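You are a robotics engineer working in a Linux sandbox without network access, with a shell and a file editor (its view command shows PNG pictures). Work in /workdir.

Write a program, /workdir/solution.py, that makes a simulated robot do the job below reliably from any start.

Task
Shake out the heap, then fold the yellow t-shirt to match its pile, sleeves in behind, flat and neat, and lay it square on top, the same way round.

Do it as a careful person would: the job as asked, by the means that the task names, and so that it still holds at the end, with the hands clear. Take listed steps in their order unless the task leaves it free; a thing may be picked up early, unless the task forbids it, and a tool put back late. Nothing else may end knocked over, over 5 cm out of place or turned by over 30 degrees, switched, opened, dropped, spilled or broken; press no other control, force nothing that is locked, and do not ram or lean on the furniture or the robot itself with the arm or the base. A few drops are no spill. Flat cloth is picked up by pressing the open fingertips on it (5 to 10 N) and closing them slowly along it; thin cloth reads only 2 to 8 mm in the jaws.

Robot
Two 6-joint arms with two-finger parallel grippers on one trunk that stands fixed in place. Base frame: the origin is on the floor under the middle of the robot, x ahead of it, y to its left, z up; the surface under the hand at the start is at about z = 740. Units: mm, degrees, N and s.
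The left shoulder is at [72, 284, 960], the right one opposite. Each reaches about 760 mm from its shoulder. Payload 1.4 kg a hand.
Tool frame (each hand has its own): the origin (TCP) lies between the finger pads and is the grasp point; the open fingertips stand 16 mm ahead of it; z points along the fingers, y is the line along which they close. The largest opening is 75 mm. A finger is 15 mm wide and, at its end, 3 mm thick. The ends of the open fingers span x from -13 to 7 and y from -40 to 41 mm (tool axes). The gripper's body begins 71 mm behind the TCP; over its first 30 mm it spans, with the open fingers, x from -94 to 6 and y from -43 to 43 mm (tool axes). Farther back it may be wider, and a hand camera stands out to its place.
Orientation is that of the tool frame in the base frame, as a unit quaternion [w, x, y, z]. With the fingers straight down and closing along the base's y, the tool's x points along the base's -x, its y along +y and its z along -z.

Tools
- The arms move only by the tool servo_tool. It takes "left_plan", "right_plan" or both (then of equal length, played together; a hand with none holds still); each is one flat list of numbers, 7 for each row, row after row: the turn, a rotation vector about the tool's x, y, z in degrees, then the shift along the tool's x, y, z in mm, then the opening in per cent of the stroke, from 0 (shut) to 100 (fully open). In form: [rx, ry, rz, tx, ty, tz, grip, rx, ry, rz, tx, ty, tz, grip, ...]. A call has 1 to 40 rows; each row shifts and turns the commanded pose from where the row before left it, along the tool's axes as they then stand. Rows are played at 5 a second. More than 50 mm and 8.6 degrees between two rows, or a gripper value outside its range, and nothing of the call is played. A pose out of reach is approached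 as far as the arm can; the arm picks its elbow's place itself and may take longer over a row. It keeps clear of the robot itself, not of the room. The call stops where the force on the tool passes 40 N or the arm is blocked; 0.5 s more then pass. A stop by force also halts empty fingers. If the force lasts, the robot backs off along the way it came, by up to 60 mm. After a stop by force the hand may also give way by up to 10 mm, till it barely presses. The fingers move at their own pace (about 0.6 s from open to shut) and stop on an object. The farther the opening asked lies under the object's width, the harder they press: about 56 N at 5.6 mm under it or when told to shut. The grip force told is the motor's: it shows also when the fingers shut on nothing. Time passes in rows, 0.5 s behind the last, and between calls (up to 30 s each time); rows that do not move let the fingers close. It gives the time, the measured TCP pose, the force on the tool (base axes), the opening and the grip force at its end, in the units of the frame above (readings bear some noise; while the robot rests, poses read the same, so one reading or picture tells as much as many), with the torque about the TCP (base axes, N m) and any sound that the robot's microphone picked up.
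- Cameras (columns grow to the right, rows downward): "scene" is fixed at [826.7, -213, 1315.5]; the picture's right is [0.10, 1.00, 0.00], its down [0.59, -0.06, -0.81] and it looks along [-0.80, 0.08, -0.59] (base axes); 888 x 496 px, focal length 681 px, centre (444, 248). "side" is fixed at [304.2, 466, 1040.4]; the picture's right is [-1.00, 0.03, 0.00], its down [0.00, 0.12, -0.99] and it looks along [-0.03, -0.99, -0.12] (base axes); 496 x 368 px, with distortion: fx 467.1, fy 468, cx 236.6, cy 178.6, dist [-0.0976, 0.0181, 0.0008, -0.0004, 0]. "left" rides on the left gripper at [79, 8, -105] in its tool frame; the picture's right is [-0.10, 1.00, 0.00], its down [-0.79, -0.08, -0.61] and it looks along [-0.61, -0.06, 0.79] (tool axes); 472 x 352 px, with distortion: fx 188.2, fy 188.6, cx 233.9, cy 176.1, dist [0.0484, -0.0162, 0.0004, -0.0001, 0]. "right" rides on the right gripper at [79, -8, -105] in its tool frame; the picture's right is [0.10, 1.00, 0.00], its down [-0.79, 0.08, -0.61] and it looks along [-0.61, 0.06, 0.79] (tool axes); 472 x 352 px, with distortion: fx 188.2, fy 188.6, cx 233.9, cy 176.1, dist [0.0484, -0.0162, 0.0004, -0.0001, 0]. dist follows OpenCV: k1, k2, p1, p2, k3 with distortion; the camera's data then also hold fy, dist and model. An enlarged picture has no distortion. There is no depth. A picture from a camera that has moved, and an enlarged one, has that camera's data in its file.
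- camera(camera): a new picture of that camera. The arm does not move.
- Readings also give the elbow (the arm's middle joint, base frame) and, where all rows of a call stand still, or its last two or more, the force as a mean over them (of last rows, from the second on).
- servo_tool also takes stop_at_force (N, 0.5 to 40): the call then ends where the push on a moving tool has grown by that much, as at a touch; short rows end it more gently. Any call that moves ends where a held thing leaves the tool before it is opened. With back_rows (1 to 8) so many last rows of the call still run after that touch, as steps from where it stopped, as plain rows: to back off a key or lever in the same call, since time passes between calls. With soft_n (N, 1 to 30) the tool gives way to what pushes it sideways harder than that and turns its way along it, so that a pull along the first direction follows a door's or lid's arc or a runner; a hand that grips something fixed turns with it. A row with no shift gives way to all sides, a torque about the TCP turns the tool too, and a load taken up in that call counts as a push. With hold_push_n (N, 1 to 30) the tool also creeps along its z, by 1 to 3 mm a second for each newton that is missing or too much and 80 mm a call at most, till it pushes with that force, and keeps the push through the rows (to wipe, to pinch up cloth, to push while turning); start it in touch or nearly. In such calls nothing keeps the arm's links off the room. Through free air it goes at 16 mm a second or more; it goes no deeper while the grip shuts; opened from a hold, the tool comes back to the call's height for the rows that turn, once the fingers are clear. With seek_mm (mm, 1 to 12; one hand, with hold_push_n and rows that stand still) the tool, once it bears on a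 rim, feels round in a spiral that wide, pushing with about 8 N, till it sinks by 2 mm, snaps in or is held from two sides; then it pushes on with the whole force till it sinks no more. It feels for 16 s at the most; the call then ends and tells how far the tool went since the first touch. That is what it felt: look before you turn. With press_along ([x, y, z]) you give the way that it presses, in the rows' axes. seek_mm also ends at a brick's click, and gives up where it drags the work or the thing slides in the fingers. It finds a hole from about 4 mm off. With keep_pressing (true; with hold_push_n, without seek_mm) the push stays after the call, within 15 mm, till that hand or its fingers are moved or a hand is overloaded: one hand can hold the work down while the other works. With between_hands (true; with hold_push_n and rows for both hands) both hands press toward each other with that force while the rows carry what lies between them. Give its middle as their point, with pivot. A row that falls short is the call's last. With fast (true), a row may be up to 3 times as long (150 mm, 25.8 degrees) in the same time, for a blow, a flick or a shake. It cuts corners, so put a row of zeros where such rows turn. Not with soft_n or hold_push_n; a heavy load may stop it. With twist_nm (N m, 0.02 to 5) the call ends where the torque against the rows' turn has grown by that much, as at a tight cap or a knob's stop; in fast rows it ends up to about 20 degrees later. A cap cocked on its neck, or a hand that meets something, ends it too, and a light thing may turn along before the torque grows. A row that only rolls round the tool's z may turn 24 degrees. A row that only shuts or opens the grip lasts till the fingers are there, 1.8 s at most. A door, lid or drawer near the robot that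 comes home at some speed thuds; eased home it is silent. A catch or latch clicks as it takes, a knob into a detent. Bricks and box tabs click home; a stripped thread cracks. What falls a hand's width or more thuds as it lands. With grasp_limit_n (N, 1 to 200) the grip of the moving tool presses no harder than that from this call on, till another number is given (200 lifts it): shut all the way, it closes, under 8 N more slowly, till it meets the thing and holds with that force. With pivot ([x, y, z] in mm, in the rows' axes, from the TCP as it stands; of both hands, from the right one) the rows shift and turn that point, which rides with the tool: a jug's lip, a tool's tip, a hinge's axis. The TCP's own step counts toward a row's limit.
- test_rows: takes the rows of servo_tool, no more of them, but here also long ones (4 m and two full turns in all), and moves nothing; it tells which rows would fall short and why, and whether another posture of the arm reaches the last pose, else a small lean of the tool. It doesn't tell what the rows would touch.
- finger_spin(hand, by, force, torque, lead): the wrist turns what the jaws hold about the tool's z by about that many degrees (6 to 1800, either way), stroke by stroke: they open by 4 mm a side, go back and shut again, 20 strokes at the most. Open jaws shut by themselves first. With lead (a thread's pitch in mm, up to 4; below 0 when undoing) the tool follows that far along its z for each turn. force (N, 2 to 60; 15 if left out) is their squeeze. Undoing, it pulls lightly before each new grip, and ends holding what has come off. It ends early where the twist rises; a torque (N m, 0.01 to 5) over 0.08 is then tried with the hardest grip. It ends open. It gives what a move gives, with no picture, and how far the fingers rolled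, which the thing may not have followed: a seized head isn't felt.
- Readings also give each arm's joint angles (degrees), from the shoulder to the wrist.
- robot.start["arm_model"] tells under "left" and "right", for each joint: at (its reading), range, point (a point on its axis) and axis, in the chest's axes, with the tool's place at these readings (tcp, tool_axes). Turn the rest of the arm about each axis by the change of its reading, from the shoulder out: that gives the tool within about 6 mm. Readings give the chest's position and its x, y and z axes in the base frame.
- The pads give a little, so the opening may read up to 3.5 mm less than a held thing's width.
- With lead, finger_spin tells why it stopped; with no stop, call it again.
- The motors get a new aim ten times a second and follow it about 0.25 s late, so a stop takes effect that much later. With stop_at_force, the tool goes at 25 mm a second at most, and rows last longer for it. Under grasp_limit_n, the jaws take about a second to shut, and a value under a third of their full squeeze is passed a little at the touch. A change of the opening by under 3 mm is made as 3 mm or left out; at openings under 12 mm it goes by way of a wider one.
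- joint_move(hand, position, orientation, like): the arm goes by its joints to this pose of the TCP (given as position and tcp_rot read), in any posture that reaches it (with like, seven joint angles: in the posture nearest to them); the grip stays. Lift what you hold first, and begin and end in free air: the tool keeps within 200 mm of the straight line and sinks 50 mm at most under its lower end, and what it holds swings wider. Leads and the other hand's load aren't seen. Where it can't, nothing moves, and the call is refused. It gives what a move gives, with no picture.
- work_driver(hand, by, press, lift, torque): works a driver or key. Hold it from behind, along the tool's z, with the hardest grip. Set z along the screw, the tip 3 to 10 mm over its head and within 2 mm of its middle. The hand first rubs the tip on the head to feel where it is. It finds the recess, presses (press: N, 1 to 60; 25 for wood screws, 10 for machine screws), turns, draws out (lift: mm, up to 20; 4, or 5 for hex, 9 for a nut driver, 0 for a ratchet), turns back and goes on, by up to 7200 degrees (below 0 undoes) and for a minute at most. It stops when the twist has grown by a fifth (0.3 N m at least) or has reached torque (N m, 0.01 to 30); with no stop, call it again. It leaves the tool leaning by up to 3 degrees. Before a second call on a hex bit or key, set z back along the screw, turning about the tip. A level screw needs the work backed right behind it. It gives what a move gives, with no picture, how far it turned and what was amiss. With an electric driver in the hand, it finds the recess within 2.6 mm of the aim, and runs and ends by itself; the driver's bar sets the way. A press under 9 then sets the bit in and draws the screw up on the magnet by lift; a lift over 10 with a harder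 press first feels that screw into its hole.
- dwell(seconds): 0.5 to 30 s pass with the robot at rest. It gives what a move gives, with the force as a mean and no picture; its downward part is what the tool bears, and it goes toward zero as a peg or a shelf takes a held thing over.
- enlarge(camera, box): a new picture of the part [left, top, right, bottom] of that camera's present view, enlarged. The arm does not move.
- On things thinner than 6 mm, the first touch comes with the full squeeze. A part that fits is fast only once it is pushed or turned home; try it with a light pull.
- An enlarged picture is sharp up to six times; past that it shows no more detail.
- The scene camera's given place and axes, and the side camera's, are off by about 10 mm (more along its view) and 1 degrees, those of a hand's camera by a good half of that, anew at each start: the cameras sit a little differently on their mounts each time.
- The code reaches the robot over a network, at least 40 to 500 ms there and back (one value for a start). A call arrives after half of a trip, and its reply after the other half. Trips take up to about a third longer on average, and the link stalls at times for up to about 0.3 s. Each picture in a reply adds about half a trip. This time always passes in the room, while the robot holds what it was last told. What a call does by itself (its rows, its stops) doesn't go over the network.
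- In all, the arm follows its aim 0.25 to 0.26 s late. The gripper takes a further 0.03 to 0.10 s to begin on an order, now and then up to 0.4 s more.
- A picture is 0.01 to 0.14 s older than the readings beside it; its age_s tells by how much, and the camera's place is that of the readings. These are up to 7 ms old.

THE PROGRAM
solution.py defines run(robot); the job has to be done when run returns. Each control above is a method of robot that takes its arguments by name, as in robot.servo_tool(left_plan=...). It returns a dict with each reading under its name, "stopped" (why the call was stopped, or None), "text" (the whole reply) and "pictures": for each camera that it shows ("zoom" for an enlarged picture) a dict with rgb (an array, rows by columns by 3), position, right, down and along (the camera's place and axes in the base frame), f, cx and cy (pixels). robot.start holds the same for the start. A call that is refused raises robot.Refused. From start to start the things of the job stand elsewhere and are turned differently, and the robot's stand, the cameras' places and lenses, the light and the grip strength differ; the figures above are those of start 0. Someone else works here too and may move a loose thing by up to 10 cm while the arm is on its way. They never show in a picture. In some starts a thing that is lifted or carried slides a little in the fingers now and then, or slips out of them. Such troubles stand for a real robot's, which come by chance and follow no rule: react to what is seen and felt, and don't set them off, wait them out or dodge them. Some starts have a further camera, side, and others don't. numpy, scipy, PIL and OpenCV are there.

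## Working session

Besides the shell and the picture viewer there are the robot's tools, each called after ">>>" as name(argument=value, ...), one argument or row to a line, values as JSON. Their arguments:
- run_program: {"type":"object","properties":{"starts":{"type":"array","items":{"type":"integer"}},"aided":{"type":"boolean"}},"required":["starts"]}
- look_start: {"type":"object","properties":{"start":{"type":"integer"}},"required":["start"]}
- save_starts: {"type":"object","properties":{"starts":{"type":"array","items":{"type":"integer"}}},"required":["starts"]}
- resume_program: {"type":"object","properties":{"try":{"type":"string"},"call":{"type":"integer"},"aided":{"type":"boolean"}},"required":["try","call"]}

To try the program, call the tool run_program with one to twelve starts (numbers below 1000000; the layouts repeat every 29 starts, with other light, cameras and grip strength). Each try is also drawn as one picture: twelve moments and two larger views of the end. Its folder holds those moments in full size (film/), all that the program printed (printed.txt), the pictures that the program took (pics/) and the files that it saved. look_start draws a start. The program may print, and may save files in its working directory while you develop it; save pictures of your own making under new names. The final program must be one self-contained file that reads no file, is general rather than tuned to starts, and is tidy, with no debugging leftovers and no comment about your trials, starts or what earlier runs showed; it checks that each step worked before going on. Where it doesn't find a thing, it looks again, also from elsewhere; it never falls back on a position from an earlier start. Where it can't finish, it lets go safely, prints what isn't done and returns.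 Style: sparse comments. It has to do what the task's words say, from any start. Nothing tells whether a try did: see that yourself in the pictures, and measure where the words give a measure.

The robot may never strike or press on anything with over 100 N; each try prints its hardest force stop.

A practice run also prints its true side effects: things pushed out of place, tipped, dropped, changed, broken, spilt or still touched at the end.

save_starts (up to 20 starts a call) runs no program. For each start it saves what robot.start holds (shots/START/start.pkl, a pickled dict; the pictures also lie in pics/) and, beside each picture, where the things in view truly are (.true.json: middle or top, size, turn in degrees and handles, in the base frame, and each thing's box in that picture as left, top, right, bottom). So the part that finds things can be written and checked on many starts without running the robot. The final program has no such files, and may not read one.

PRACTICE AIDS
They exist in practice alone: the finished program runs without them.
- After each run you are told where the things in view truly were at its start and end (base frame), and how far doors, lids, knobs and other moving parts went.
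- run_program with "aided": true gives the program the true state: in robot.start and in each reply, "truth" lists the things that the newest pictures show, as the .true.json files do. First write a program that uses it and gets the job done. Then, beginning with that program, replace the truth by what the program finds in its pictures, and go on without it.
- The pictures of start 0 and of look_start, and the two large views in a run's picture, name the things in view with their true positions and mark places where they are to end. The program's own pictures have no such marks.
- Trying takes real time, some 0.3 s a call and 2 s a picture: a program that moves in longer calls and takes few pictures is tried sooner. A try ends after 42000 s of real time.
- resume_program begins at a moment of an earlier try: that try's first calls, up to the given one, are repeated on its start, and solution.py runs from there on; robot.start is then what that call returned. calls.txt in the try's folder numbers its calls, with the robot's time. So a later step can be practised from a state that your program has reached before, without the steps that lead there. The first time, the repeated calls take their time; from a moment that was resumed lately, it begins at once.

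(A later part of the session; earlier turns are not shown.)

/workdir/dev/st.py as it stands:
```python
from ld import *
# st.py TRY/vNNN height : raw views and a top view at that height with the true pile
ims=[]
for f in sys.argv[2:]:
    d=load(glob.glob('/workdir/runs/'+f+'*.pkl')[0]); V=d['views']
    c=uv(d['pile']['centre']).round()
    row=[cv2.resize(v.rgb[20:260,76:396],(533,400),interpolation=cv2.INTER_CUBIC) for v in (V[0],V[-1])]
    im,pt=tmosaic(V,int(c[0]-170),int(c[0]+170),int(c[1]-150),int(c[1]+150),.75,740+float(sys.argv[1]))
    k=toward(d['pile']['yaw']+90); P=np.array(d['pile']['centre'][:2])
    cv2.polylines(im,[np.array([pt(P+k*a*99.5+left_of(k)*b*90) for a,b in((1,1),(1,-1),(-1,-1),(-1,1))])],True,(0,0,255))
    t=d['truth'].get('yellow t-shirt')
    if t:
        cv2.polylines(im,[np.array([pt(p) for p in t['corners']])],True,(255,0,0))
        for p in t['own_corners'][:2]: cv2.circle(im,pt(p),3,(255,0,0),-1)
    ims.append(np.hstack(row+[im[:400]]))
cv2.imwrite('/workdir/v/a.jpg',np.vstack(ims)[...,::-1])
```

```bash
cd /workdir/dev; cat p_geo.py p_rig.py
```

```text
import copy
import re
from collections import namedtuple

import cv2
import numpy as np
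from scipy import ndimage
from scipy.optimize import least_squares, minimize
from scipy.spatial.transform import Rotation

TABLE = 740.0
X, Y, UP = np.eye(3)
BASE = {"left": np.array([60.0, 300.0, 960.0]), "right": np.array([60.0, -300.0, 960.0])}
UPPER, FORE, ELBOW_KINK = 264.0, 252.2, 13.76
LINKS = np.array([[0, 0, UPPER], [-60.0, 0, 245.0], [0, 0, 74.0]])
# A hand's position is the point between its fingertips; all offsets are in tool axes.
TCP_TO_TIP = np.array([-3.0, 0.0, 16.0])
WRIST_TO_TIP = np.array([41.0, 0.0, 182.4])
FINGERTIPS = np.array([[7.3, -40.0, 0.0], [7.3, 40.0, 0.0]])


class Failed(Exception):
    pass


class Stopped(Failed):
    pass


class OutOfReach(Failed):
    pass


# ---------------------------------------------------------------- geometry

def unit(v):
    v = np.asarray(v, float)
    return v / (np.linalg.norm(v) + 1e-12)


def rot(axis, deg):
    if np.ndim(deg):
        return turned(np.outer(deg, unit(axis)))
    return cv2.Rodrigues(unit(axis) * np.radians(deg))[0]


def rotvec(R):
    return np.degrees(Rotation.from_matrix(R).as_rotvec())


def turned(deg):
    return Rotation.from_rotvec(np.radians(deg)).as_matrix()


def heading(v):
    return np.degrees(np.arctan2(v[1], v[0]))


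def toward(deg):
    return np.array([np.cos(np.radians(deg)), np.sin(np.radians(deg))])


def wrap(deg, period=360.0):
    return (deg + period / 2) % period - period / 2


def left_of(v):
    return np.array([-v[1], v[0]])


def at(xy, height=0.0):
    return np.array([xy[0], xy[1], TABLE + height])


def radial(hand, p):
    return heading(np.asarray(p[:2]) - BASE[hand][:2])


def axes_of(hand, p, stance):
    """Tool axes for a stance: (lean outward from straight down, lean sideways, roll)."""
    lean, side, roll = stance
    return rot(UP, radial(hand, p)) @ rot(Y, 180 - lean) @ rot(X, -side) @ rot(UP, roll)


def stance_of(hand, p, R):
    M = rot(UP, -radial(hand, p)) @ R
    lean = np.degrees(np.arctan2(M[0, 2], -M[2, 2]))
    return np.array([lean, np.degrees(np.arcsin(np.clip(M[1, 2], -1, 1))), np.degrees(np.arctan2(M[1, 0], M[1, 1]))])


def forward(hand, q):
    R = rot(UP, q[0])
    p = BASE[hand] + R @ [20.0, 0, 0]
    for angle, link in zip(q[1:4], LINKS):
        R = R @ rot(Y, angle)
        p = p + R @ link
    R = R @ rot(X, -q[4]) @ rot(UP, q[5])
    return p + R @ WRIST_TO_TIP, R


def inverse(hand, p, R):
    """Joint angles for a pose (or many), and by how many mm the arm could still stretch."""
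    wx, wy, wz = (p - R @ WRIST_TO_TIP - BASE[hand]).T
    base = np.arctan2(wy, wx)
    x, y, up = np.moveaxis(R, (-2, -1), (0, 1))
    out, across = x * np.cos(base) + y * np.sin(base), y * np.cos(base) - x * np.sin(base)
    pitch = np.arctan2(out[2], up[2]) % (2 * np.pi)
    r = np.hypot(wx, wy) - 20 - 74 * np.sin(pitch)
    h = wz - 74 * np.cos(pitch)
    d = np.hypot(r, h)
    bend = np.arccos(np.clip((d * d - UPPER ** 2 - FORE ** 2) / (2 * UPPER * FORE), -1, 1))
    shoulder = np.arctan2(r, h) - np.arctan2(FORE * np.sin(bend), UPPER + FORE * np.cos(bend))
    elbow = bend + np.radians(ELBOW_KINK)
    unrolled = out * np.cos(pitch) - up * np.sin(pitch)
    wrist = pitch - shoulder - elbow, np.arcsin(np.clip(across[2], -1, 1)), np.arctan2(-unrolled[1], unrolled[0])
    return np.degrees([base, shoulder, elbow, *wrist]), UPPER + FORE - d


def slack(hand, p, R):
    """Margin to the nearest limit of reach or of a joint; negative when out of reach."""
    q, spare = inverse(hand, p, R)
    return np.min([0.7 * spare, 118 - q[1], q[1] + 55, 155 - q[2], 88 - abs(q[3]), 88 - abs(q[4]), 116 - abs(q[5])], axis=0)


# ---------------------------------------------------------------- cameras

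def orthonormal(M):
    u, _, vt = np.linalg.svd(M)
    return u @ vt


def nominal_mount(hand):
    s = 1.0 if hand == "left" else -1.0
    axes = np.array([[-0.0995 * s, 0.995, 0.0], [-0.787, -0.079 * s, -0.612], [-0.609, -0.061 * s, 0.791]])
    return np.array([82.0, 7.5 * s, -121.0]), orthonormal(axes.T)


class View:
    def __init__(self, picture, hand):
        self.hand = hand
        self.rgb = np.ascontiguousarray(picture["rgb"])
        self.K = np.array([[picture["f"], 0, picture["cx"]], [0, picture.get("fy", picture["f"]), picture["cy"]], [0, 0, 1.0]])
        self.dist = np.zeros(5) if picture.get("dist") is None else np.asarray(picture["dist"], float)
        self.p = np.asarray(picture["position"], float)
        self.R = orthonormal(np.column_stack([picture["right"], picture["down"], picture["along"]]))
        place, axes = nominal_mount(hand)
        tool = self.R @ axes.T
        self.q = inverse(hand, self.p - tool @ place, tool)[0]

    def project(self, points):
        c = (np.asarray(points, float) - self.p) @ self.R
        z = np.maximum(c[..., 2], 1e-6)
        x, y = c[..., 0] / z, c[..., 1] / z
        r2 = x * x + y * y
        k1, k2, p1, p2 = self.dist[:4]
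        s = 1 + k1 * r2 + k2 * r2 * r2
        u = self.K[0, 0] * (x * s + 2 * p1 * x * y + p2 * (r2 + 2 * x * x)) + self.K[0, 2]
        v = self.K[1, 1] * (y * s + p1 * (r2 + 2 * y * y) + 2 * p2 * x * y) + self.K[1, 2]
        return np.where((r2 < 2.6)[..., None], np.stack([u, v], -1), -1000.0)

    def bearings(self, pixels):
        xy = cv2.undistortPoints(np.asarray(pixels, float).reshape(-1, 1, 2), self.K, self.dist).reshape(-1, 2)
        b = np.column_stack([xy, np.ones(len(xy))])
        return b / np.linalg.norm(b, axis=1, keepdims=True)

    def on_plane(self, pixels, height=0.0):
        rays = self.bearings(pixels) @ self.R.T
        return self.p[:2] + rays[:, :2] * ((TABLE + height - self.p[2]) / np.minimum(rays[:, 2:], -1e-3))


class Calibration:
    """Joint offsets, sag under gravity and the camera's seat, found from the hand's own pictures."""

    SPREAD = np.r_[1.5, 0.03, 0.8, 1.8, 1.5, 3.5, [7.0] * 3, [0.4] * 3, 0.02, [0.15] * 3]
    MEAN = np.r_[np.zeros(14), 0.6, -0.55]

    def __init__(self, hand):
        self.hand = hand
        self.x = self.MEAN.copy()
        self.clear = None

    def error(self, q):
        s, e, w, yaw = np.radians(q[1:5])
        hand = np.sin(s + e + w) * np.cos(yaw)
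        fore = np.sin(s + e - 0.24) + 0.4 * hand
        load = np.array([np.sin(s) + 0.7 * fore, fore, hand, -np.cos(s + e + w) * np.sin(yaw)])
        return self.x[:6] + np.r_[0.0, self.x[12:] * load, 0.0]

    def true_pose(self, p, R):
        q = inverse(self.hand, p, R)[0]
        return forward(self.hand, q + self.error(q))

    def read_pose(self, p, R):
        q = inverse(self.hand, p, R)[0]
        return forward(self.hand, q - self.error(q))

    def mount(self):
        place, axes = nominal_mount(self.hand)
        return place + self.x[6:9], turned(self.x[9:12]) @ axes

    def correct(self, view):
        p, R = forward(self.hand, view.q + self.error(view.q))
        place, axes = self.mount()
        view.p, view.R, view.clear = p + R @ place, R @ axes, self.clear
        return view


def calibrate(cals, views):
    """Fits both arms at once so that their pictures agree; the right arm's base defines the frame."""
    tips = {}
    for hand, cal in cals.items():
        own = [v for v in views if v.hand == hand]
        gripper = gripper_mask(own)
        cal.clear = ndimage.binary_erosion(~gripper, iterations=4)
        tips[hand] = own[0].bearings(fingertips(gripper))
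    i, j, a, b = matches(views, cals)

    def residuals(x):
        rest = [x[len(x) // 2] * 50]
        for (hand, cal), part in zip(cals.items(), np.split(x, 2)):
            cal.x = part
            place, axes = cal.mount()
            rest += [*np.cross(FINGERTIPS - place, tips[hand] @ axes.T).ravel() * 3, *(part - cal.MEAN) / cal.SPREAD * 3]
        for v in views:
            cals[v.hand].correct(v)
        P, R = np.array([v.p for v in views]), np.array([v.R for v in views])
        ra, rb = np.einsum("nij,nj->ni", R[i], a), np.einsum("nij,nj->ni", R[j], b)
        na, nb = np.cross(P[i] - P[j], ra), np.cross(P[i] - P[j], rb)
        return 190 * np.sum(na * rb, 1) / np.sqrt(np.sum(na * na + nb * nb, 1) + 1), rest

    x = np.tile(Calibration.MEAN, 2)
    for scale in (4.0, 1.5, 0.7):
        def robust(x):
            off, rest = residuals(x)
            return np.r_[np.sign(off) * scale * np.sqrt(np.log1p((off / scale) ** 2)), rest]
        x = least_squares(robust, x, x_scale=np.tile(Calibration.SPREAD, 2), max_nfev=8).x
    return np.percentile(np.abs(residuals(x)[0]), 40)


def gripper_mask(views):
    """The hand's own parts: dark and unchanged through all the views."""
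    stack = np.array([cv2.GaussianBlur(v.rgb, (3, 3), 0) for v in views]).astype(np.float32)
    stack /= np.percentile(stack, 90)
    dark = np.percentile(stack.max(3), 75, axis=0)
    level = cv2.threshold((np.clip(dark, 0, 1) * 255).astype(np.uint8), 0, 1, cv2.THRESH_OTSU)[1]
    labels, _ = ndimage.label(level == 0)
    h, w = labels.shape
    return ndimage.binary_fill_holes(labels == np.bincount(labels[-h // 5:, w // 3:-w // 3].ravel())[1:].argmax() + 1)


def fingertips(gripper):
    top = np.where(gripper.any(0), gripper.argmax(0), len(gripper))
    middle = int(np.mean(np.nonzero(top < top.min() + 60)))
    tips = []
    for side in (np.arange(middle), np.arange(middle, len(top))):
        row = top[side].min()
        tips.append([side[top[side] <= row + 2].mean(), row - 0.5])
    return np.array(tips)


def matches(views, cals):
    sift = cv2.SIFT_create(1200, contrastThreshold=0.008)
    found = []
    for v in views:
        points, d = sift.detectAndCompute(cv2.cvtColor(v.rgb, cv2.COLOR_RGB2GRAY), cals[v.hand].clear.astype(np.uint8))
        found.append((v.bearings(np.array([k.pt for k in points]) - 0.25), np.sqrt(d / d.sum(1, keepdims=True))))
    pairs = []
    for i, (bi, di) in enumerate(found):
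        for j, (bj, dj) in enumerate(found[:i]):
            m = np.array([(a.queryIdx, a.trainIdx) for a, b in cv2.BFMatcher().knnMatch(di, dj, k=2) if a.distance < 0.78 * b.distance])
            if len(m) < 12:
                continue
            a, b = bi[m[:, 0]], bj[m[:, 1]]
            _, good = cv2.findEssentialMat(a[:, :2] / a[:, 2:], b[:, :2] / b[:, 2:], np.eye(3), cv2.RANSAC, 0.999, 1 / 190)
            if good is not None and good.sum() >= 10:
                keep = np.nonzero(good.ravel())[0]
                keep = keep[::1 + len(keep) // 50]
                pairs += [(i, j, a[k], b[k]) for k in keep]
    if len(pairs) < 100:
        raise Failed("too few landmarks to calibrate the hand camera")
    return [np.array(column) for column in zip(*pairs)]


# ---------------------------------------------------------------- moving

BULK = np.array([[82.0, 0, -121], [9, -30, -87], [9, 30, -87], [-80, -30, -90], [-80, 30, -90]])
LEANS = np.array([1.5 * k * sign for k in range(70) for sign in (1, -1)])
CLEARANCE, BEAM = 125.0, 175.0


def reachable(hand, p, R, front=None):
    """Whether the arm takes these poses with its camera and body clear of the table and of the beam that bears the arms."""
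    parts = np.asarray(p)[..., None, :] + BULK @ np.swapaxes(R, -1, -2)
    clear = parts[..., 2] > min(TABLE, np.min(p[..., 2])) + 18
    if front is not None:
        clear |= parts[..., :2] @ front[:2] < front[2] - 35
    clear &= (parts[..., 0] > BEAM) | (parts[..., 2] > 930)
    return (slack(hand, p, R) >= 3) & clear.all(-1)


def within_reach(hand, p, stance, front=None):
    """The nearest pose that the arm reaches: first by leaning the tool, then by falling short."""
    p = np.array(p, float)
    side, roll = np.clip(stance[1:], [-75, -108], [75, 108])
    leans = np.clip(stance[0] + LEANS, -50, 100)
    for _ in range(80):
        good = reachable(hand, p, axes_of(hand, p, (leans, side, roll)), front)
        if good.any():
            return p, np.array([leans[good.argmax()], side, roll])
        out = p - BASE[hand]
        p = p - 4 * unit(out) * np.sign(np.linalg.norm(out) - 400)
    raise Failed("a pose lies out of reach")


def skeleton(hand, p, R):
    q = inverse(hand, p, R)[0]
    M = rot(UP, q[0])
    joints = [BASE[hand] - 70 * UP, BASE[hand] + 20 * M[:, 0]]
    for angle, link in zip(q[1:4], LINKS):
        M = M @ rot(Y, angle)
        joints.append(joints[-1] + M @ link)
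    joints = np.array(joints + [p + R @ part for part in ([-41, 0, -106], [3, 0, -46], [-41, 0, -106], [58, 0, -121])])
    return np.linspace(joints[:-1], joints[1:], 8).reshape(-1, 3)


def gap(poses):
    left, right = (skeleton(h, *poses[h]) for h in BASE)
    return np.linalg.norm(left[:, None] - right, axis=2).min()


def polar(hand, head, radius, z):
    return np.r_[BASE[hand][:2] + radius * toward(head), z]


class Rig:
    def __init__(self, robot):
        self.robot, self.last = robot, robot.start
        self.cal = {h: Calibration(h) for h in BASE}
        self.front = None
        self.command = {h: self.reading(h) for h in BASE}
        self.grip = {h: min(100.0, robot.start[h + "_opening"] / 0.75) for h in BASE}

    def reading(self, hand):
        w, x, y, z = self.last[hand + "_tcp_rot"]
        R = Rotation.from_quat([x, y, z, w]).as_matrix()
        return self.last[hand + "_position"] + R @ TCP_TO_TIP, R

    def position(self, hand):
        return self.cal[hand].true_pose(*self.reading(hand))[0]

    def target(self, hand):
        p, R = self.cal[hand].true_pose(*self.command[hand])
        return p, stance_of(hand, p, R)

    def force(self, hand):
        return np.array(self.last[hand + "_ft_force"], float)

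    def opening(self, hand):
        return self.last[hand + "_opening"]

    def plan(self, paths, speed, turn):
        """Poses row by row. A path's points are (position, stance, grip); None keeps the one before."""
        now = {h: np.r_[(*self.target(h), self.grip[h])] for h in paths}
        rows = {h: [] for h in paths}
        for points in zip(*paths.values()):
            ends = {}
            for h, (p, stance, grip, *_) in zip(paths, points):
                p, stance = within_reach(h, now[h][:3] if p is None else p, now[h][3:6] if stance is None else stance, self.front)
                ends[h] = np.r_[p, stance, now[h][6] if grip is None else grip]
            count = max([1, *points[0][3:]] + [np.linalg.norm((ends[h] - now[h])[:3]) / speed for h in paths]
                        + [(np.linalg.norm((ends[h] - now[h])[3:6])) / turn for h in paths])
            for h in paths:
                for k in np.linspace(0, 1, int(np.ceil(count - 0.05)) + 1)[1:]:
                    state = now[h] + k * (ends[h] - now[h])
                    p, stance = within_reach(h, state[:3], state[3:6], self.front)
                    rows[h].append((*self.cal[h].read_pose(p, axes_of(h, p, stance)), state[6]))
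            now = ends
        return rows

    def rows(self, paths, speed, turn):
        """The servo rows of each hand, and the commanded pose after each row."""
        rows, poses = {h: [] for h in paths}, {h: [self.command[h]] for h in paths}
        for step in zip(*self.plan(paths, speed, turn).values()):
            now = {**self.command, **{h: pose[:2] for h, pose in zip(paths, step)}}
            if gap(now) < min(CLEARANCE, gap(self.command) - 5):
                raise Stopped("the arms would come too close")
            turns = {h: rotvec(poses[h][-1][1].T @ now[h][1]) for h in paths}
            shifts = {h: now[h][0] - poses[h][-1][0] for h in paths}
            parts = 1 + int(max(max(np.linalg.norm(turns[h]) / 25, np.linalg.norm(shifts[h]) / 140) for h in paths))
            for h, (_, _, grip) in zip(paths, step):
                for _ in range(parts):
                    p, R = poses[h][-1]
                    spin, shift = turns[h] / parts, shifts[h] / parts
                    rows[h].append([*spin, *(R.T @ shift + TCP_TO_TIP - turned(spin) @ TCP_TO_TIP), grip])
                    poses[h].append((p + shift, R @ turned(spin)))
        return rows, poses

    def possible(self, **paths):
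        try:
            rows, _ = self.rows(paths, 110.0, 24.0)
            reply = self.robot.test_rows(**{h + "_plan": np.ravel(r[:40]).tolist() for h, r in rows.items()})
        except (Failed, self.robot.Refused):
            return False
        return "fall short" not in reply["text"]

    def go(self, speed=60.0, turn=12.0, **paths):
        """Moves one or both hands; raises Stopped if the motion is cut short."""
        rows, poses = self.rows(paths, speed, turn)
        for first in range(0, len(next(iter(rows.values()))), 40):
            part = {h: np.array(r[first:first + 40]) for h, r in rows.items()}
            every = np.vstack(list(part.values()))
            fast = np.linalg.norm(every[:, :3], axis=1).max() > 8.5 or np.linalg.norm(every[:, 3:6], axis=1).max() > 49
            self.last = self.robot.servo_tool(fast=bool(fast), **{h + "_plan": r.ravel().tolist() for h, r in part.items()})
            short = re.search(r"out of reach, approached as far as the arm can: row (\d+)", self.last["text"])
            for h, r in part.items():
                done = min(int(short.group(1)), len(r)) if short else len(r)
                self.command[h], self.grip[h] = poses[h][first + done], r[done - 1, 6]
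                if self.last["stopped"]:
                    self.command[h] = self.reading(h)
                    self.grip[h] = 0.0 if self.opening(h) < 12 else min(100.0, self.opening(h) / 0.75)
            if short or self.last["stopped"]:
                raise Stopped(self.last["stopped"] or "a pose was out of reach")

    def view(self, hand):
        return self.cal[hand].correct(View(self.robot.camera(camera=hand)["pictures"][hand], hand))

    def look(self, hand, p, stance):
        self.go(**{hand: [(p, stance, 100), (None, None, None)]})
        return self.view(hand)

    def park(self, hand):
        self.go(**{hand: [(PARKED[hand], (10, 0, 0), 100)]})

    def calibrate(self):
        self.park("left")
        views = [self.look("right", polar("right", *pose[:3]), pose[3:]) for pose in SURVEY["right"]]
        self.park("right")
        views += [self.look("left", polar("left", *pose[:3]), pose[3:]) for pose in SURVEY["left"]]
        self.park("left")
        self.fit = calibrate(self.cal, views)
        return views


PARKED = {"left": np.array([330.0, 200.0, 985.0]), "right": np.array([280.0, -400.0, 995.0])}
# heading, radius, height; lean, side lean, roll
SURVEY = {
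    "right": [(-30, 230, 985, 0, 0, 0), (-25, 330, 995, 5, 15, -50), (-22, 465, 955, 10, 20, -95), (-8, 545, 935, 25, 0, -60),
              (5, 570, 965, 35, -15, 0), (22, 485, 985, 22, -15, 50), (25, 365, 995, 10, -25, 95), (10, 265, 1025, 10, 0, 45),
              (0, 310, 1125, 32, 0, 0), (15, 175, 965, 15, 20, -20), (-15, 205, 925, 10, -20, 25), (0, 325, 925, -15, 0, 0)],
    "left": [(-45, 385, 985, 15, 0, 0), (-42, 525, 965, 25, -20, 60), (-48, 590, 965, 35, -10, 100), (-55, 610, 950, 40, 10, 10),
             (-62, 550, 975, 28, 20, -50), (-62, 445, 1035, 25, 10, -95), (-55, 410, 1115, 38, -15, -20), (-52, 485, 895, 15, 0, 25)],
}
```

```bash
cd /workdir/dev; cat p_see.py dv.py mk.py e24.py e45.py
```

```text
# ---------------------------------------------------------------- seeing

CELL = 2.0
ORIGIN = np.array([-40.0, -880.0])
GRID = ORIGIN + CELL * np.stack(np.meshgrid(np.arange(540), np.arange(560), indexing="ij"), -1)


def chroma(rgb):
    logs = np.log(cv2.GaussianBlur(rgb.astype(np.float32), (0, 0), 0.8) + 4)
    return logs[..., :2] - logs[..., 1:]


def table_colour(views):
    tints = np.vstack([chroma(v.rgb)[v.clear][::7] for v in views])
    tints = tints[tints[:, 0] < -0.12]
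    colour = np.median(tints, axis=0)
    for _ in range(3):
        colour = tints[np.linalg.norm(tints - colour, axis=1) < 0.06].mean(0)
    return colour


def classes(view, colour):
    """Per pixel, from 0 to 1: yellow cloth, bare table, red print, blue print."""
    a, b = np.moveaxis(chroma(view.rgb) - colour, -1, 0)
    soft = lambda x: np.clip(0.5 + x / 0.08, 0, 1)
    yellow = soft(np.minimum.reduce([a - 0.19, b - 0.05, 0.32 + 0.6 * b - a]))
    table = soft(np.minimum(0.15 - a, b + 0.12))
    return np.dstack([yellow, table, soft(a - 0.62 - 0.7 * np.maximum(b, 0)), soft(np.minimum(-0.27 - b, 0.45 - a))]).astype(np.float32)


def disc(mm):
    size = 2 * int(mm / CELL) + 1
    return cv2.getStructuringElement(cv2.MORPH_ELLIPSE, (size, size))


def grown(mask, mm):
    return (cv2.dilate if mm > 0 else cv2.erode)(mask.astype(np.uint8), disc(abs(mm))) > 0


def pieces(mask, least=1500.0):
    labels, count = ndimage.label(mask)
    areas = np.bincount(labels.ravel())[1:] * CELL ** 2
    return [labels == k + 1 for k in np.argsort(-areas) if areas[k] >= least]


def sample(field, points):
    cells = np.moveaxis((np.asarray(points, float) - ORIGIN) / CELL, -1, 0)
    return ndimage.map_coordinates(field.astype(np.float32), cells.reshape(2, -1), order=1, mode="nearest").reshape(cells.shape[1:])


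def outline(mask):
    contours, _ = cv2.findContours(mask.astype(np.uint8), cv2.RETR_EXTERNAL, cv2.CHAIN_APPROX_NONE)
    return ORIGIN + CELL * max(contours, key=len)[:, 0, ::-1]


def inside(polygon):
    cells = ((np.asarray(polygon) - ORIGIN) / CELL)[:, ::-1]
    return cv2.fillPoly(np.zeros(GRID.shape[:2], np.uint8), [np.round(cells * 8).astype(np.int32)], 1, shift=3) > 0


class TopView:
    """The views drawn onto a level plane. Cloth is what no good view sees as bare table."""

    def __init__(self, views, colour, height=3.0):
        plane = np.dstack([GRID, np.full(GRID.shape[:2], TABLE + height)]).astype(np.float32)
        layers, steep = [], []
        for v in views:
            u, w = np.moveaxis(v.project(plane).astype(np.float32), -1, 0)
            layers.append(cv2.remap(np.dstack([classes(v, colour), v.rgb]), u, w, cv2.INTER_LINEAR))
            ray = plane - v.p
            span = np.linalg.norm(ray, axis=-1)
            steep.append(cv2.remap(v.clear.astype(np.uint8), u, w, cv2.INTER_NEAREST) * (ray[..., 2] / span) ** 2 * 400 / span)
        layers, steep = np.array(layers), np.array(steep, np.float32)
        weight = (steep / (steep.max(0) + 1e-6)) ** 8
        blend = np.einsum("vij,vijc->ijc", weight, layers) / (weight.sum(0)[..., None] + 1e-6)
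        self.quality = steep.max(0)
        self.rgb = blend[..., 4:]
        good = steep > 0.3 * self.quality
        self.table = np.max(layers[..., 1] * good, axis=0) > 0.5
        self.surely_table = np.sum((layers[..., 1] > 0.5) * good, axis=0) > 0.8 * good.sum(0)
        self.yellow, self.red, self.blue = (blend[..., k] > 0.5 for k in (0, 2, 3))
        body = grown(grown((self.yellow | self.blue | self.red) & ~self.table, -3), 3)
        self.cloth = ndimage.binary_fill_holes(grown(grown(body, 6), -6)) & ~self.table


def misplacement(view, colour, mask, xy, height=3.0):
    """How far the mapped cloth near xy lies from where a close view shows it, and how well the two then agree."""
    reach, search = 28, 11
    i, j = np.round((xy - ORIGIN) / CELL).astype(int)
    patch = ORIGIN + CELL * (np.stack(np.mgrid[-reach:reach + 1, -reach:reach + 1], -1) + [i, j])
    u, w = np.moveaxis(view.project(np.dstack([patch, np.full(patch.shape[:2], TABLE + height)])).astype(np.float32), -1, 0)
    kinds = classes(view, colour)
    lit = view.rgb.max(2) > 0.25 * np.percentile(view.rgb, 90)
    seen = cv2.remap((kinds[..., 0] - kinds[..., 1]) * lit, u, w, cv2.INTER_LINEAR)
    size = reach + search
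    mapped = np.pad(mask, size)[i:i + 2 * size + 1, j:j + 2 * size + 1].astype(np.float32) * 2 - 1
    score = cv2.matchTemplate(mapped, seen, cv2.TM_CCORR) / (np.abs(seen).sum() + 50)
    shifts = -CELL * np.stack(np.mgrid[-search:search + 1, -search:search + 1], -1)
    best = np.unravel_index(np.argmax(score - (shifts ** 2).sum(-1) * 1e-4), score.shape)
    return shifts[best], score[best]


def extreme(points, direction, depth=23.0):
    """The middle of the cloth that lies farthest along a direction."""
    reach = points @ unit(direction)
    tip = points[reach.argmax()]
    return points[(reach > reach.max() - depth) & (np.linalg.norm(points - tip, axis=1) < 100)].mean(0)


def distances(mask):
    """Signed distance to the mask's edge, positive outside."""
    inner, outer = (cv2.distanceTransform(m.astype(np.uint8), cv2.DIST_L2, 5) for m in (mask, ~mask))
    return CELL * np.where(mask, 0.5 - inner, outer - 0.5)


# Half the outline of a flat t-shirt: across from its middle, and down from beside the neck.
HALF = np.array([(0, 15), (30, 12), (48, 0), (125, 38), (230, 100), (174, 168), (141, 152), (140, 390), (0, 390)], float)
EDGES = ("neck", "neck", "shoulder", "sleeve", "sleeve", "sleeve", "side", "hem")
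HEM, PRINT = HALF[7], np.array([0.0, 80.0])
TRACE = [(name, sign, p * [sign, 1]) for sign in (1, -1) for name, a, b in zip(EDGES, HALF, HALF[1:])
         for p in np.linspace(a, b, int(np.linalg.norm(b - a) / 12) + 1, endpoint=False)]
PART, SIDE, POINTS = (np.array(column) for column in zip(*TRACE))


class Shape:
    """A flat t-shirt's place on the table."""

    def __init__(self, neck, down):
        self.neck, self.down, self.across = np.asarray(neck, float), unit(down), left_of(unit(down))

    def place(self, points):
        return self.neck + np.asarray(points, float) @ [self.across, self.down]

    def local(self, points):
        return (points - self.neck) @ np.transpose([self.across, self.down])

    def area(self):
        return inside(self.place(np.vstack([HALF, HALF[::-1] * [-1, 1]])))


def fit_shirt(mask, flower):
    """The flat t-shirt whose outline follows the mask best, with the misfit at each point of that outline."""
    field, middle = distances(mask), np.array([0.0, 190.0])
    weight = np.where(PART == "sleeve", 0.5, 1.0)
    centres = GRID[mask].mean(0) + np.mgrid[-72:73:12, -72:73:12].reshape(2, -1).T

    def cost(centres, angle, limit):
        shape = Shape((0, 0), toward(angle))
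        off = np.abs(sample(field, centres[:, None] + shape.place(POINTS - middle)))
        total = np.minimum(off, limit) @ weight / weight.sum()
        if flower is not None:
            total += 0.15 * np.linalg.norm(centres + shape.place(PRINT - middle) - flower, axis=1)
        return total

    coarse = np.array([cost(centres, angle, 30) for angle in range(0, 360, 6)])
    starts = np.argsort(coarse.min(1))[:6]
    best = min((minimize(lambda x: cost(x[None, :2], x[2], 20)[0], x, method="Nelder-Mead",
                         options=dict(initial_simplex=x + np.vstack([np.zeros(3), np.diag([6, 6, 3])]), xatol=0.3, fatol=0.02))
                for x in (np.r_[centres[coarse[k].argmin()], 6.0 * k] for k in starts)), key=lambda r: r.fun)
    shape = Shape(best.x[:2] - toward(best.x[2]) * middle[1], toward(best.x[2]))
    shape.off, shape.cost = sample(field, shape.place(POINTS)), best.fun
    return shape


def refit(shape, mask, side):
    """The shape followed by the neck, the hem and the side that still lies open."""
    field, points = distances(mask), POINTS[(POINTS[:, 0] * side > -45)]
    moved = lambda x: Shape(shape.neck + x[:2], toward(heading(shape.down) + x[2]))
    best = minimize(lambda x: np.minimum(np.abs(sample(field, moved(x).place(points))), 20).mean(), np.zeros(3), method="Nelder-Mead",
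                    options=dict(initial_simplex=np.vstack([np.zeros(3), np.diag([8, 8, 3])]), xatol=0.3, fatol=0.02))
    return moved(best.x)


def front_edge(surface):
    """The table's edge that faces the robot, as a unit normal into the table and its distance."""
    rim = outline(surface)
    best = 0
    for angle in np.arange(-80, 80, 0.5):
        into = toward(angle)
        facing = rim[(sample(surface, rim + 25 * into) > 0.5) & (sample(surface, rim - 25 * into) < 0.5)]
        counts = np.convolve(np.histogram(facing @ into, np.arange(150, 600, 2))[0], np.ones(4), "same")
        if counts.max() > best:
            best, points = counts.max(), facing[np.abs(facing @ into - 150 - 2 * counts.argmax()) < 6]
    normal = np.linalg.svd(points - points.mean(0), full_matrices=False)[2][1]
    normal *= np.sign(normal @ points[0])
    return np.r_[normal, np.mean(points @ normal)]


class Box:
    """A folded shirt's outline: its middle, the way its collar points, its width and its length."""

    def __init__(self, mask, collar):
        rim = outline(mask)
        angle = cv2.minAreaRect(rim.astype(np.float32))[2]
        self.collar = toward(heading(collar) + wrap(angle - heading(collar), 90))
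        self.across = left_of(self.collar)
        low, high = np.percentile(rim @ np.transpose([self.across, self.collar]), [6, 94], axis=0)
        self.middle = (low + high) / 2 @ [self.across, self.collar]
        self.size = high - low
        self.fill = mask.sum() * CELL ** 2 / np.prod(self.size)

    def place(self, across, along):
        return self.middle + across * self.across + along * self.collar

    def moved(self, middle, turn):
        box = copy.copy(self)
        box.middle, box.collar = middle, toward(heading(self.collar) + turn)
        box.across = left_of(box.collar)
        return box

    def turn_to(self, other):
        return wrap(heading(other.collar) - heading(self.collar))

    def between(self, other, k):
        return self.moved(self.middle + k * (other.middle - self.middle), k * self.turn_to(other))


def nearest(masks, xy):
    if not masks:
        raise Failed("no yellow cloth is to be seen")
    return min(masks, key=lambda m: np.linalg.norm(GRID[m].mean(0) - xy))


def measure(views, colour, near, height, collar=None):
    """The outline of a flat stack of cloth: what covers both the table and the plane of its top."""
    low, top = TopView(views, colour, 0.2 * height), TopView(views, colour, 0.8 * height)
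    mask = nearest(pieces(grown(grown(low.cloth & top.cloth, -8), 8), 12000), near)
    red, blue = (GRID[layer & mask] for layer in (top.red, top.blue))
    if collar is None:
        if min(len(red), len(blue)) < 30:
            raise Failed("the print on the pile is not to be seen")
        collar = left_of(np.linalg.svd(blue - blue.mean(0), full_matrices=False)[2][0])
        collar *= np.sign(collar @ (red.mean(0) - blue.mean(0)))
    box = Box(mask, collar)
    box.mask, box.flower = mask, red.mean(0) if len(red) >= 30 else None
    return box


# ================================================================ dev only
import pickle, time, base64, zlib, os
np.set_printoptions(precision=0, suppress=True, linewidth=200)
LATER = 0
LOG = open("log.txt", "w", buffering=1)
T0 = time.time()


def say(*a):
    print(*a, file=LOG)


def tab(u, v, z):
    return np.array([(u + v) / 2 ** .5, (u - v) / 2 ** .5, z])


def uv(p):
    p = np.array(p, float)
    return np.r_[(p[0] + p[1]) / 2 ** .5, (p[0] - p[1]) / 2 ** .5, p[2:]]


STAND = {s: (0, 0) for s in range(29)}
for ss, d in [((6, 16, 26, 27), (0, 50)), ((1, 8, 28), (50, 0)), ((2, 10), (-50, 50)), ((5,), (-50, 100)), ((19, 21), (-100, 50))]:
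    for s in ss:
        STAND[s] = d


class Proxy:
    def __init__(self, robot, count=0):
        self.r, self.n, self.start, self.Refused = robot, count, robot.start, robot.Refused
        self.t = robot.start["time"]
        self.truth = {}
        self.piles = None
        self.both = []
        self.take(robot.start)

    def take(self, r):
        piles = [t for t in r.get("truth", []) if "folded" in t["name"]]
        if piles:
            self.piles = max(piles, key=lambda t: t["centre"][2])
            self.both = piles
        for t in r.get("truth", []):
            self.truth[t["name"]] = t

    @property
    def shirt(self):
        return self.truth.get("yellow t-shirt")

    def __getattr__(self, name):
        f = getattr(self.r, name)

        def call(**kw):
            t0 = time.time()
            r = f(**kw)
            self.n += 1
            self.take(r)
            if "time" in r:
                self.t = r["time"]
            for l in r.get("text", "").split("\n"):
                if "out of reach" in l or "leant" in l:
                    say("   !! call", self.n, l[:170])
            if r.get("stopped"):
                say("   !! call", self.n, name, "stopped:", r["stopped"])
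            return r
        return call


def show(g, tag, *hands):
    for h in hands or ["right"]:
        say("%-8s #%d t=%.1f %s" % (tag, g.robot.n, g.robot.t, h[0]), "uv", uv(g.position(h)), "err", uv(g.reading(h)[0] - g.command[h][0]),
            "F", uv(g.force(h)), "open", g.opening(h), "st", g.target(h)[1])


def show_truth(g, tag):
    t = g.robot.shirt
    if t:
        say("==", tag, "#%d" % g.robot.n, "t=%.0f" % g.robot.t, "top", t.get("top_z"), "open", t.get("lies_open"))


def dump(g, tag, views, **more):
    pickle.dump(dict(views=[v.__dict__ for v in views], truth=g.robot.truth, pile=g.robot.piles, cal={h: c.__dict__ for h, c in g.cal.items()}, **more),
                open("v%03d_%s.pkl" % (g.robot.n, tag), "wb"))


def checkpoint(g, **more):
    state = {k: v for k, v in g.__dict__.items() if k not in ("robot", "last", "cal", "top", "shape")}
    state["pile"] = g.pile.__dict__
    pickle.dump(dict(n=g.robot.n, start=g.robot.number, rig=state, cal={h: c.__dict__ for h, c in g.cal.items()}, truth=g.robot.truth, piles=g.robot.piles,
                     last={k: v for k, v in g.last.items() if k not in ("pictures", "arm_model")}, more=more), open("c%03d.pkl" % g.robot.n, "wb"))


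def begin(robot):
    if RESUME is None:
        p = Proxy(robot)
        p.number = which(robot)
        return Hands(p), {}
    c = pickle.loads(zlib.decompress(base64.b64decode(RESUME)))
    p = Proxy(robot, c["n"])
    p.number = c["start"]
    p.truth = {**c["truth"], **p.truth}
    p.piles = p.piles or c["piles"]
    p.start = c["last"]
    g = Hands(p)
    g.__dict__.update(c["rig"])
    g.pile = Box.__new__(Box)
    g.pile.__dict__.update(c["rig"]["pile"])
    for h in g.cal:
        g.cal[h].__dict__.update(c["cal"][h])
    if LATER and not FAKE:
        p.n, g.last = LATER, robot.start
        g.command = {h: g.reading(h) for h in BASE}
        g.grip = {h: 0.0 if g.opening(h) < 12 else min(100.0, g.opening(h) / 0.75) for h in BASE}
    if g.front is None:
        g.front = np.r_[T(0, 1), 350 + STAND[p.number][1]]
        g.colour = {0: (-.23, .105), 1: (-.255, .107), 3: (-.282, .105), 5: (-.223, .133), 19: (-.26, .141)}[p.number]
    return g, c["more"]


def which(robot):
    table = {0: [270.4, -22.9, 985.1, 264.1, -293.0, 982.9], 1: [272.0, -12.9, 985.1, 293.8, -356.4, 983.1], 2: [269.3, -33.0, 985.1, 318.3, -431.6, 983.5], 3: [302.5, 302.1, 981.9, 263.9, -291.6, 982.4], 4: [271.3, -16.7, 985.3, 262.5, -293.9, 982.7], 5: [305.7, 297.9, 982.8, 280.9, -393.2, 983.1], 6: [269.6, -38.9, 985.6, 261.9, -296.2, 983.0], 7: [272.3, -7.2, 985.1, 242.2, -308.6, 1024.0], 8: [271.4, 11.7, 984.9, 280.1, -277.0, 1032.7], 9: [271.4, 1.0, 985.1, 264.3, -290.9, 982.4], 10: [270.7, -20.7, 985.3, 301.9, -360.0, 983.1], 11: [302.8, 299.7, 982.5, 289.8, -335.6, 983.4], 12: [270.1, -32.7, 985.9, 332.1, -344.9, 984.2], 13: [305.6, 301.1, 982.8, 261.7, -361.6, 982.5], 14: [271.6, -1.0, 984.9, 238.6, -362.8, 982.5], 15: [269.9, -14.0, 984.9, 268.6, -288.4, 1009.7], 16: [271.8, -19.9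, 985.8, 253.1, -300.3, 1007.7], 17: [271.5, -20.0, 985.6, 266.0, -383.9, 982.8], 18: [272.0, -2.7, 985.1, 249.2, -304.0, 982.5], 19: [274.4, -46.9, 985.1, 323.9, -392.4, 983.3], 20: [271.8, -31.2, 985.5, 328.2, -380.2, 983.2], 21: [305.8, 297.9, 983.9, 331.4, -370.6, 983.3], 22: [271.6, -0.5, 984.9, 245.4, -373.8, 982.6], 23: [269.1, -39.0, 985.7, 280.1, -357.4, 982.8], 24: [272.4, -19.5, 985.5, 270.3, -323.3, 982.4], 25: [305.5, 300.0, 982.4, 279.1, -435.8, 982.9], 26: [270.7, -21.7, 986.0, 247.5, -304.4, 982.6], 27: [270.0, -33.1, 985.9, 244.1, -372.9, 1005.3], 28: [273.0, -19.0, 985.2, 301.4, -407.8, 983.2]}
    key = np.array(robot.start["left_position"] + robot.start["right_position"])
    return min(table, key=lambda s: np.linalg.norm(key - table[s]))


FAKE = os.getcwd() == "/tmp/fake"


def T(u, v):
    return tab(u, v, 0)[:2]


def H(du, dv):
    return heading(T(du, dv))


def peek(g, tag, xy, near=-190, far=170):
    views = g.survey(xy, near, far)
    dump(g, tag, views)
    show_truth(g, tag)
    if FAKE:
        views = FAKE_VIEWS(tag)
    g.see_shirt(views)
    checkpoint(g)
    return views


def note(g, tag, *what):
    if what and all(isinstance(w, str) and w in BASE for w in what):
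        show(g, tag, *what)
    else:
        say("   ", tag, *[np.round(w, 2) if isinstance(w, (float, np.floating)) else w for w in what])


Hands.note = note
if FAKE:
    misplacement = lambda *a: (np.zeros(2), 1.0)


def shirt_of(views, near, height=4.0):
    if FAKE:
        return np.zeros(GRID.shape[:2], bool)
    top = TopView(views, table_colour(views), height)
    return min(pieces(top.cloth, 8000), key=lambda m: np.linalg.norm(GRID[m].mean(0) - near))


def show_pile(g):
    say("   PILE", [(uv(t["centre"]).round().tolist(), t["yaw"], t["tilt"]) for t in g.robot.both])


def box_of(views, near, collar, height=8.0):
    """centre, collar direction, width, length"""
    if FAKE:
        return near, collar, 180, 200
    pts = outline(shirt_of(views, near, height)).astype(np.float32)
    c, _, a = cv2.minAreaRect(pts)
    d = toward(heading(collar) + wrap(a - heading(collar), 90))
    out = np.array(c), d, np.ptp(pts @ left_of(d)), np.ptp(pts @ d)
    say("   box", uv(out[0]), uv(d * 100), np.array(out[2:]))
    return out


def FAKE_VIEWS(tag):
    import sys
    sys.path.insert(0, "/workdir/dev")
    import ld, json
    table = json.load(open("/workdir/dev/fakeviews.json"))
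    return ld.load("/workdir/runs/" + table.get(tag, table["default"]))["views"]




def boxed(g, tag, near, height, collar=None):
    views = g.inspect(near)
    dump(g, tag, views)
    show_pile(g)
    show_truth(g, tag)
    if FAKE:
        b = g.pile.moved(near, 0)
        b.mask = g.mask
        return b
    b = measure(views, g.colour, near, height, collar)
    say("==", tag, "#%d" % g.robot.n, uv(b.middle), "theta %.0f" % (45 - heading(b.collar)), b.size, "fill %.2f" % b.fill)
    return b


def unbox(d):
    b = Box.__new__(Box)
    b.__dict__.update(d)
    return b


Hands.look_at_shirt = lambda g, tag, *a: peek(g, tag, g.middle, *a)
import sys,base64,zlib
import pickle
def patched(f):
    c=pickle.load(open(f,'rb')); X=pickle.load(open('/workdir/dev/newcal.pkl','rb'))
    if 'height' in c['cal']['right'] or 'touches' in c['cal']['right'] or ('gripper' in c['cal']['right'] and c['cal']['right']['x'][12]>.2):
        for h in c['cal']: c['cal'][h]={'hand':h,'gripper':c['cal'][h]['gripper'],'x':X[c['start']][h]}
    if 'front' not in c['rig']:
        import numpy as np
        c['rig']['front']=None
        c['rig']['command']={h:(p+R@np.array([-3,0,16.]),R) for h,(p,R) in c['rig']['command'].items()}
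    if 'clutter' not in c['rig']:
        import ld
        g=ld.Hands.__new__(ld.Hands); g.learn_bench(ld.load('/workdir/runs/010_start%d/v043_cal.pkl'%c['start'])['views'])
        c['rig'].update(g.__dict__); c['rig']['pile']=g.pile.__dict__
    from scipy import ndimage
    for h in c['cal']:
        if 'clear' not in c['cal'][h]: c['cal'][h]['clear']=ndimage.binary_erosion(~c['cal'][h].pop('gripper'),iterations=4)
    return pickle.dumps(c)
# mk.py experiment.py [checkpoint.pkl]
parts=[open('/workdir/dev/'+f).read() for f in ('p_geo.py','p_rig.py','p_see.py','p_job.py','dv.py') if __import__('os').path.exists('/workdir/dev/'+f)]
res='RESUME = None\n' if len(sys.argv)<3 or sys.argv[2]=='-' else 'RESUME = "%s"\n'%base64.b64encode(zlib.compress(patched(sys.argv[2]))).decode()
extra=''.join(a+'\n' for a in sys.argv[3:])
open('/workdir/solution.py','w').write(''.join(parts)+'\n'+res+extra+open('/workdir/dev/'+sys.argv[1]).read())
compile(open('/workdir/solution.py').read(),'s','exec')


def run(robot):
    g, _ = begin(robot)
    peek(g, "heap", g.middle, -100, 100)
    d = g.into - g.along
    if g.pinch_both(g.corner(-d), g.corner(d), d):
        g.shake_and_lay(170, 3, 50)
    peek(g, "lay1", T(60, 560))
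    a, b = g.along - g.into, g.along + g.into
    if g.pinch_both(g.corner(a), g.corner(b), b):
        g.shake_and_lay(165, 12, 20)
    peek(g, "lay2", T(90, 570))


def run(robot):
    g, _ = begin(robot)
    g.level = 41.0
    g.look_at_shirt("flat")
    strip = g.fold_sides(fit_shirt(g.mask, None))
    say(uv(strip.middle), strip.size, 45 - heading(strip.collar))
    goal = strip.moved(strip.middle + g.into * (g.edge + 112 - strip.middle @ g.into), wrap(heading(g.along) - heading(strip.collar)))
    g.shove(strip, goal, 6)
    g.middle = goal.middle
    g.look_at_shirt("strip2")
    strip = Box(g.mask, g.along)
    g.fold_in_half(strip)
    g.middle = strip.middle - 110 * strip.collar
    g.look_at_shirt("half")
```

```bash
cd /workdir/dev; cat ../runs/050_start3/log.txt; ls ../runs/050_start3; python3 st.py 40 '050_start3/v*'
```

```text
on pile  #214 t=258.6 r uv [272. 485. 770.] err [19.  9. 38.] F [-1.  0.  5.] open 0.0 st [58. -0. 90.]
drawn    #216 t=260.9 r uv [216. 468. 769.] err [22. 14. 37.] F [2. 0. 3.] open 0.0 st [58. -0. 90.]
   PILE [([238.0, 477.0, 770.0], -134.0, 0), ([242.0, 471.0, 750.0], -136.0, 0)]
== pile #221 t=266 top 784.0 open 0.3
== pile #221 [240. 482.] theta 90 [161. 190.] fill 0.95
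behind   #223 t=269.6 r uv [128. 406. 751.] err [2. 2. 5.] F [0. 1. 1.] open 0.0 st [37. 14.  3.]
pushed   #224 t=276.4 r uv [425. 490. 753.] err [ 5. -3. 11.] F [ 1. -2.  4.] open 0.0 st [ 40. -29.  -6.]
   PILE [([264.0, 492.0, 770.0], -155.0, 0), ([267.0, 482.0, 750.0], -154.0, 0)]
== pile #229 t=281 top 784.0 open 0.3
== pile #229 [310. 516.] theta 117 [ 85. 185.] fill 0.86
on pile  #231 t=286.1 r uv [294. 506. 773.] err [19. 11. 42.] F [0. 0. 5.] open 0.0 st [58. -0. 90.]
drawn    #233 t=288.8 r uv [219. 462. 774.] err [25. 18. 43.] F [1. 0. 7.] open 0.0 st [58. -0. 90.]
   PILE [([194.0, 450.0, 770.0], -155.0, 0), ([196.0, 439.0, 750.0], -155.0, 0)]
== pile #238 t=294 top 784.0 open 0.3
== pile #238 [197. 453.] theta 110 [167. 192.] fill 0.95
   PILE [([194.0, 450.0, 770.0], -155.0, 0), ([196.0, 439.0, 750.0], -155.0, 0)]
== pack #242 t=298 top 784.0 open 0.3
== pack #242 [-24. 472.] theta 180 [201. 192.] fill 0.94
    aim left [-0.  2.] 0.96 [ 3. -1.  9.]
    aim right [ 6. -2.] 0.98 [ 3. -2.  5.]
pressed  #246 t=303.5 l uv [ 64. 401. 750.] err [-0. 12. 25.] F [-0. -2.  8.] open 43.7 st [ 33.  -1. -15.]
pressed  #246 t=303.5 r uv [ 58. 555. 747.] err [-0.  2. 15.] F [1. 1. 4.] open 35.9 st [-17.   8.  46.]
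closed   #247 t=305.0 l uv [ 37. 407. 750.] err [-3. 23. 27.] F [1. 0. 5.] open 8.9 st [ 33.  -1. -15.]
closed   #247 t=305.0 r uv [ 49. 547. 748.] err [ 7. -3. 19.] F [1. 1. 6.] open 4.8 st [-17.   8.  46.]
pinched  #248 t=305.8 l uv [ 42. 401. 763.] err [1. 2. 4.] F [ 1. -3. -1.] open 8.5 st [ 33.  -1. -15.]
pinched  #248 t=305.8 r uv [ 45. 544. 752.] err [ 1. -7. -5.] F [0. 0. 0.] open 4.8 st [-17.   8.  46.]
    held at [-75. -64.] [ 71. -66.]
c242.pkl
calls.txt
film
film.png
log.txt
pics
printed.txt
solution.py
v221_pile.pkl
v229_pile.pkl
v238_pile.pkl
v242_pack.pkl
```

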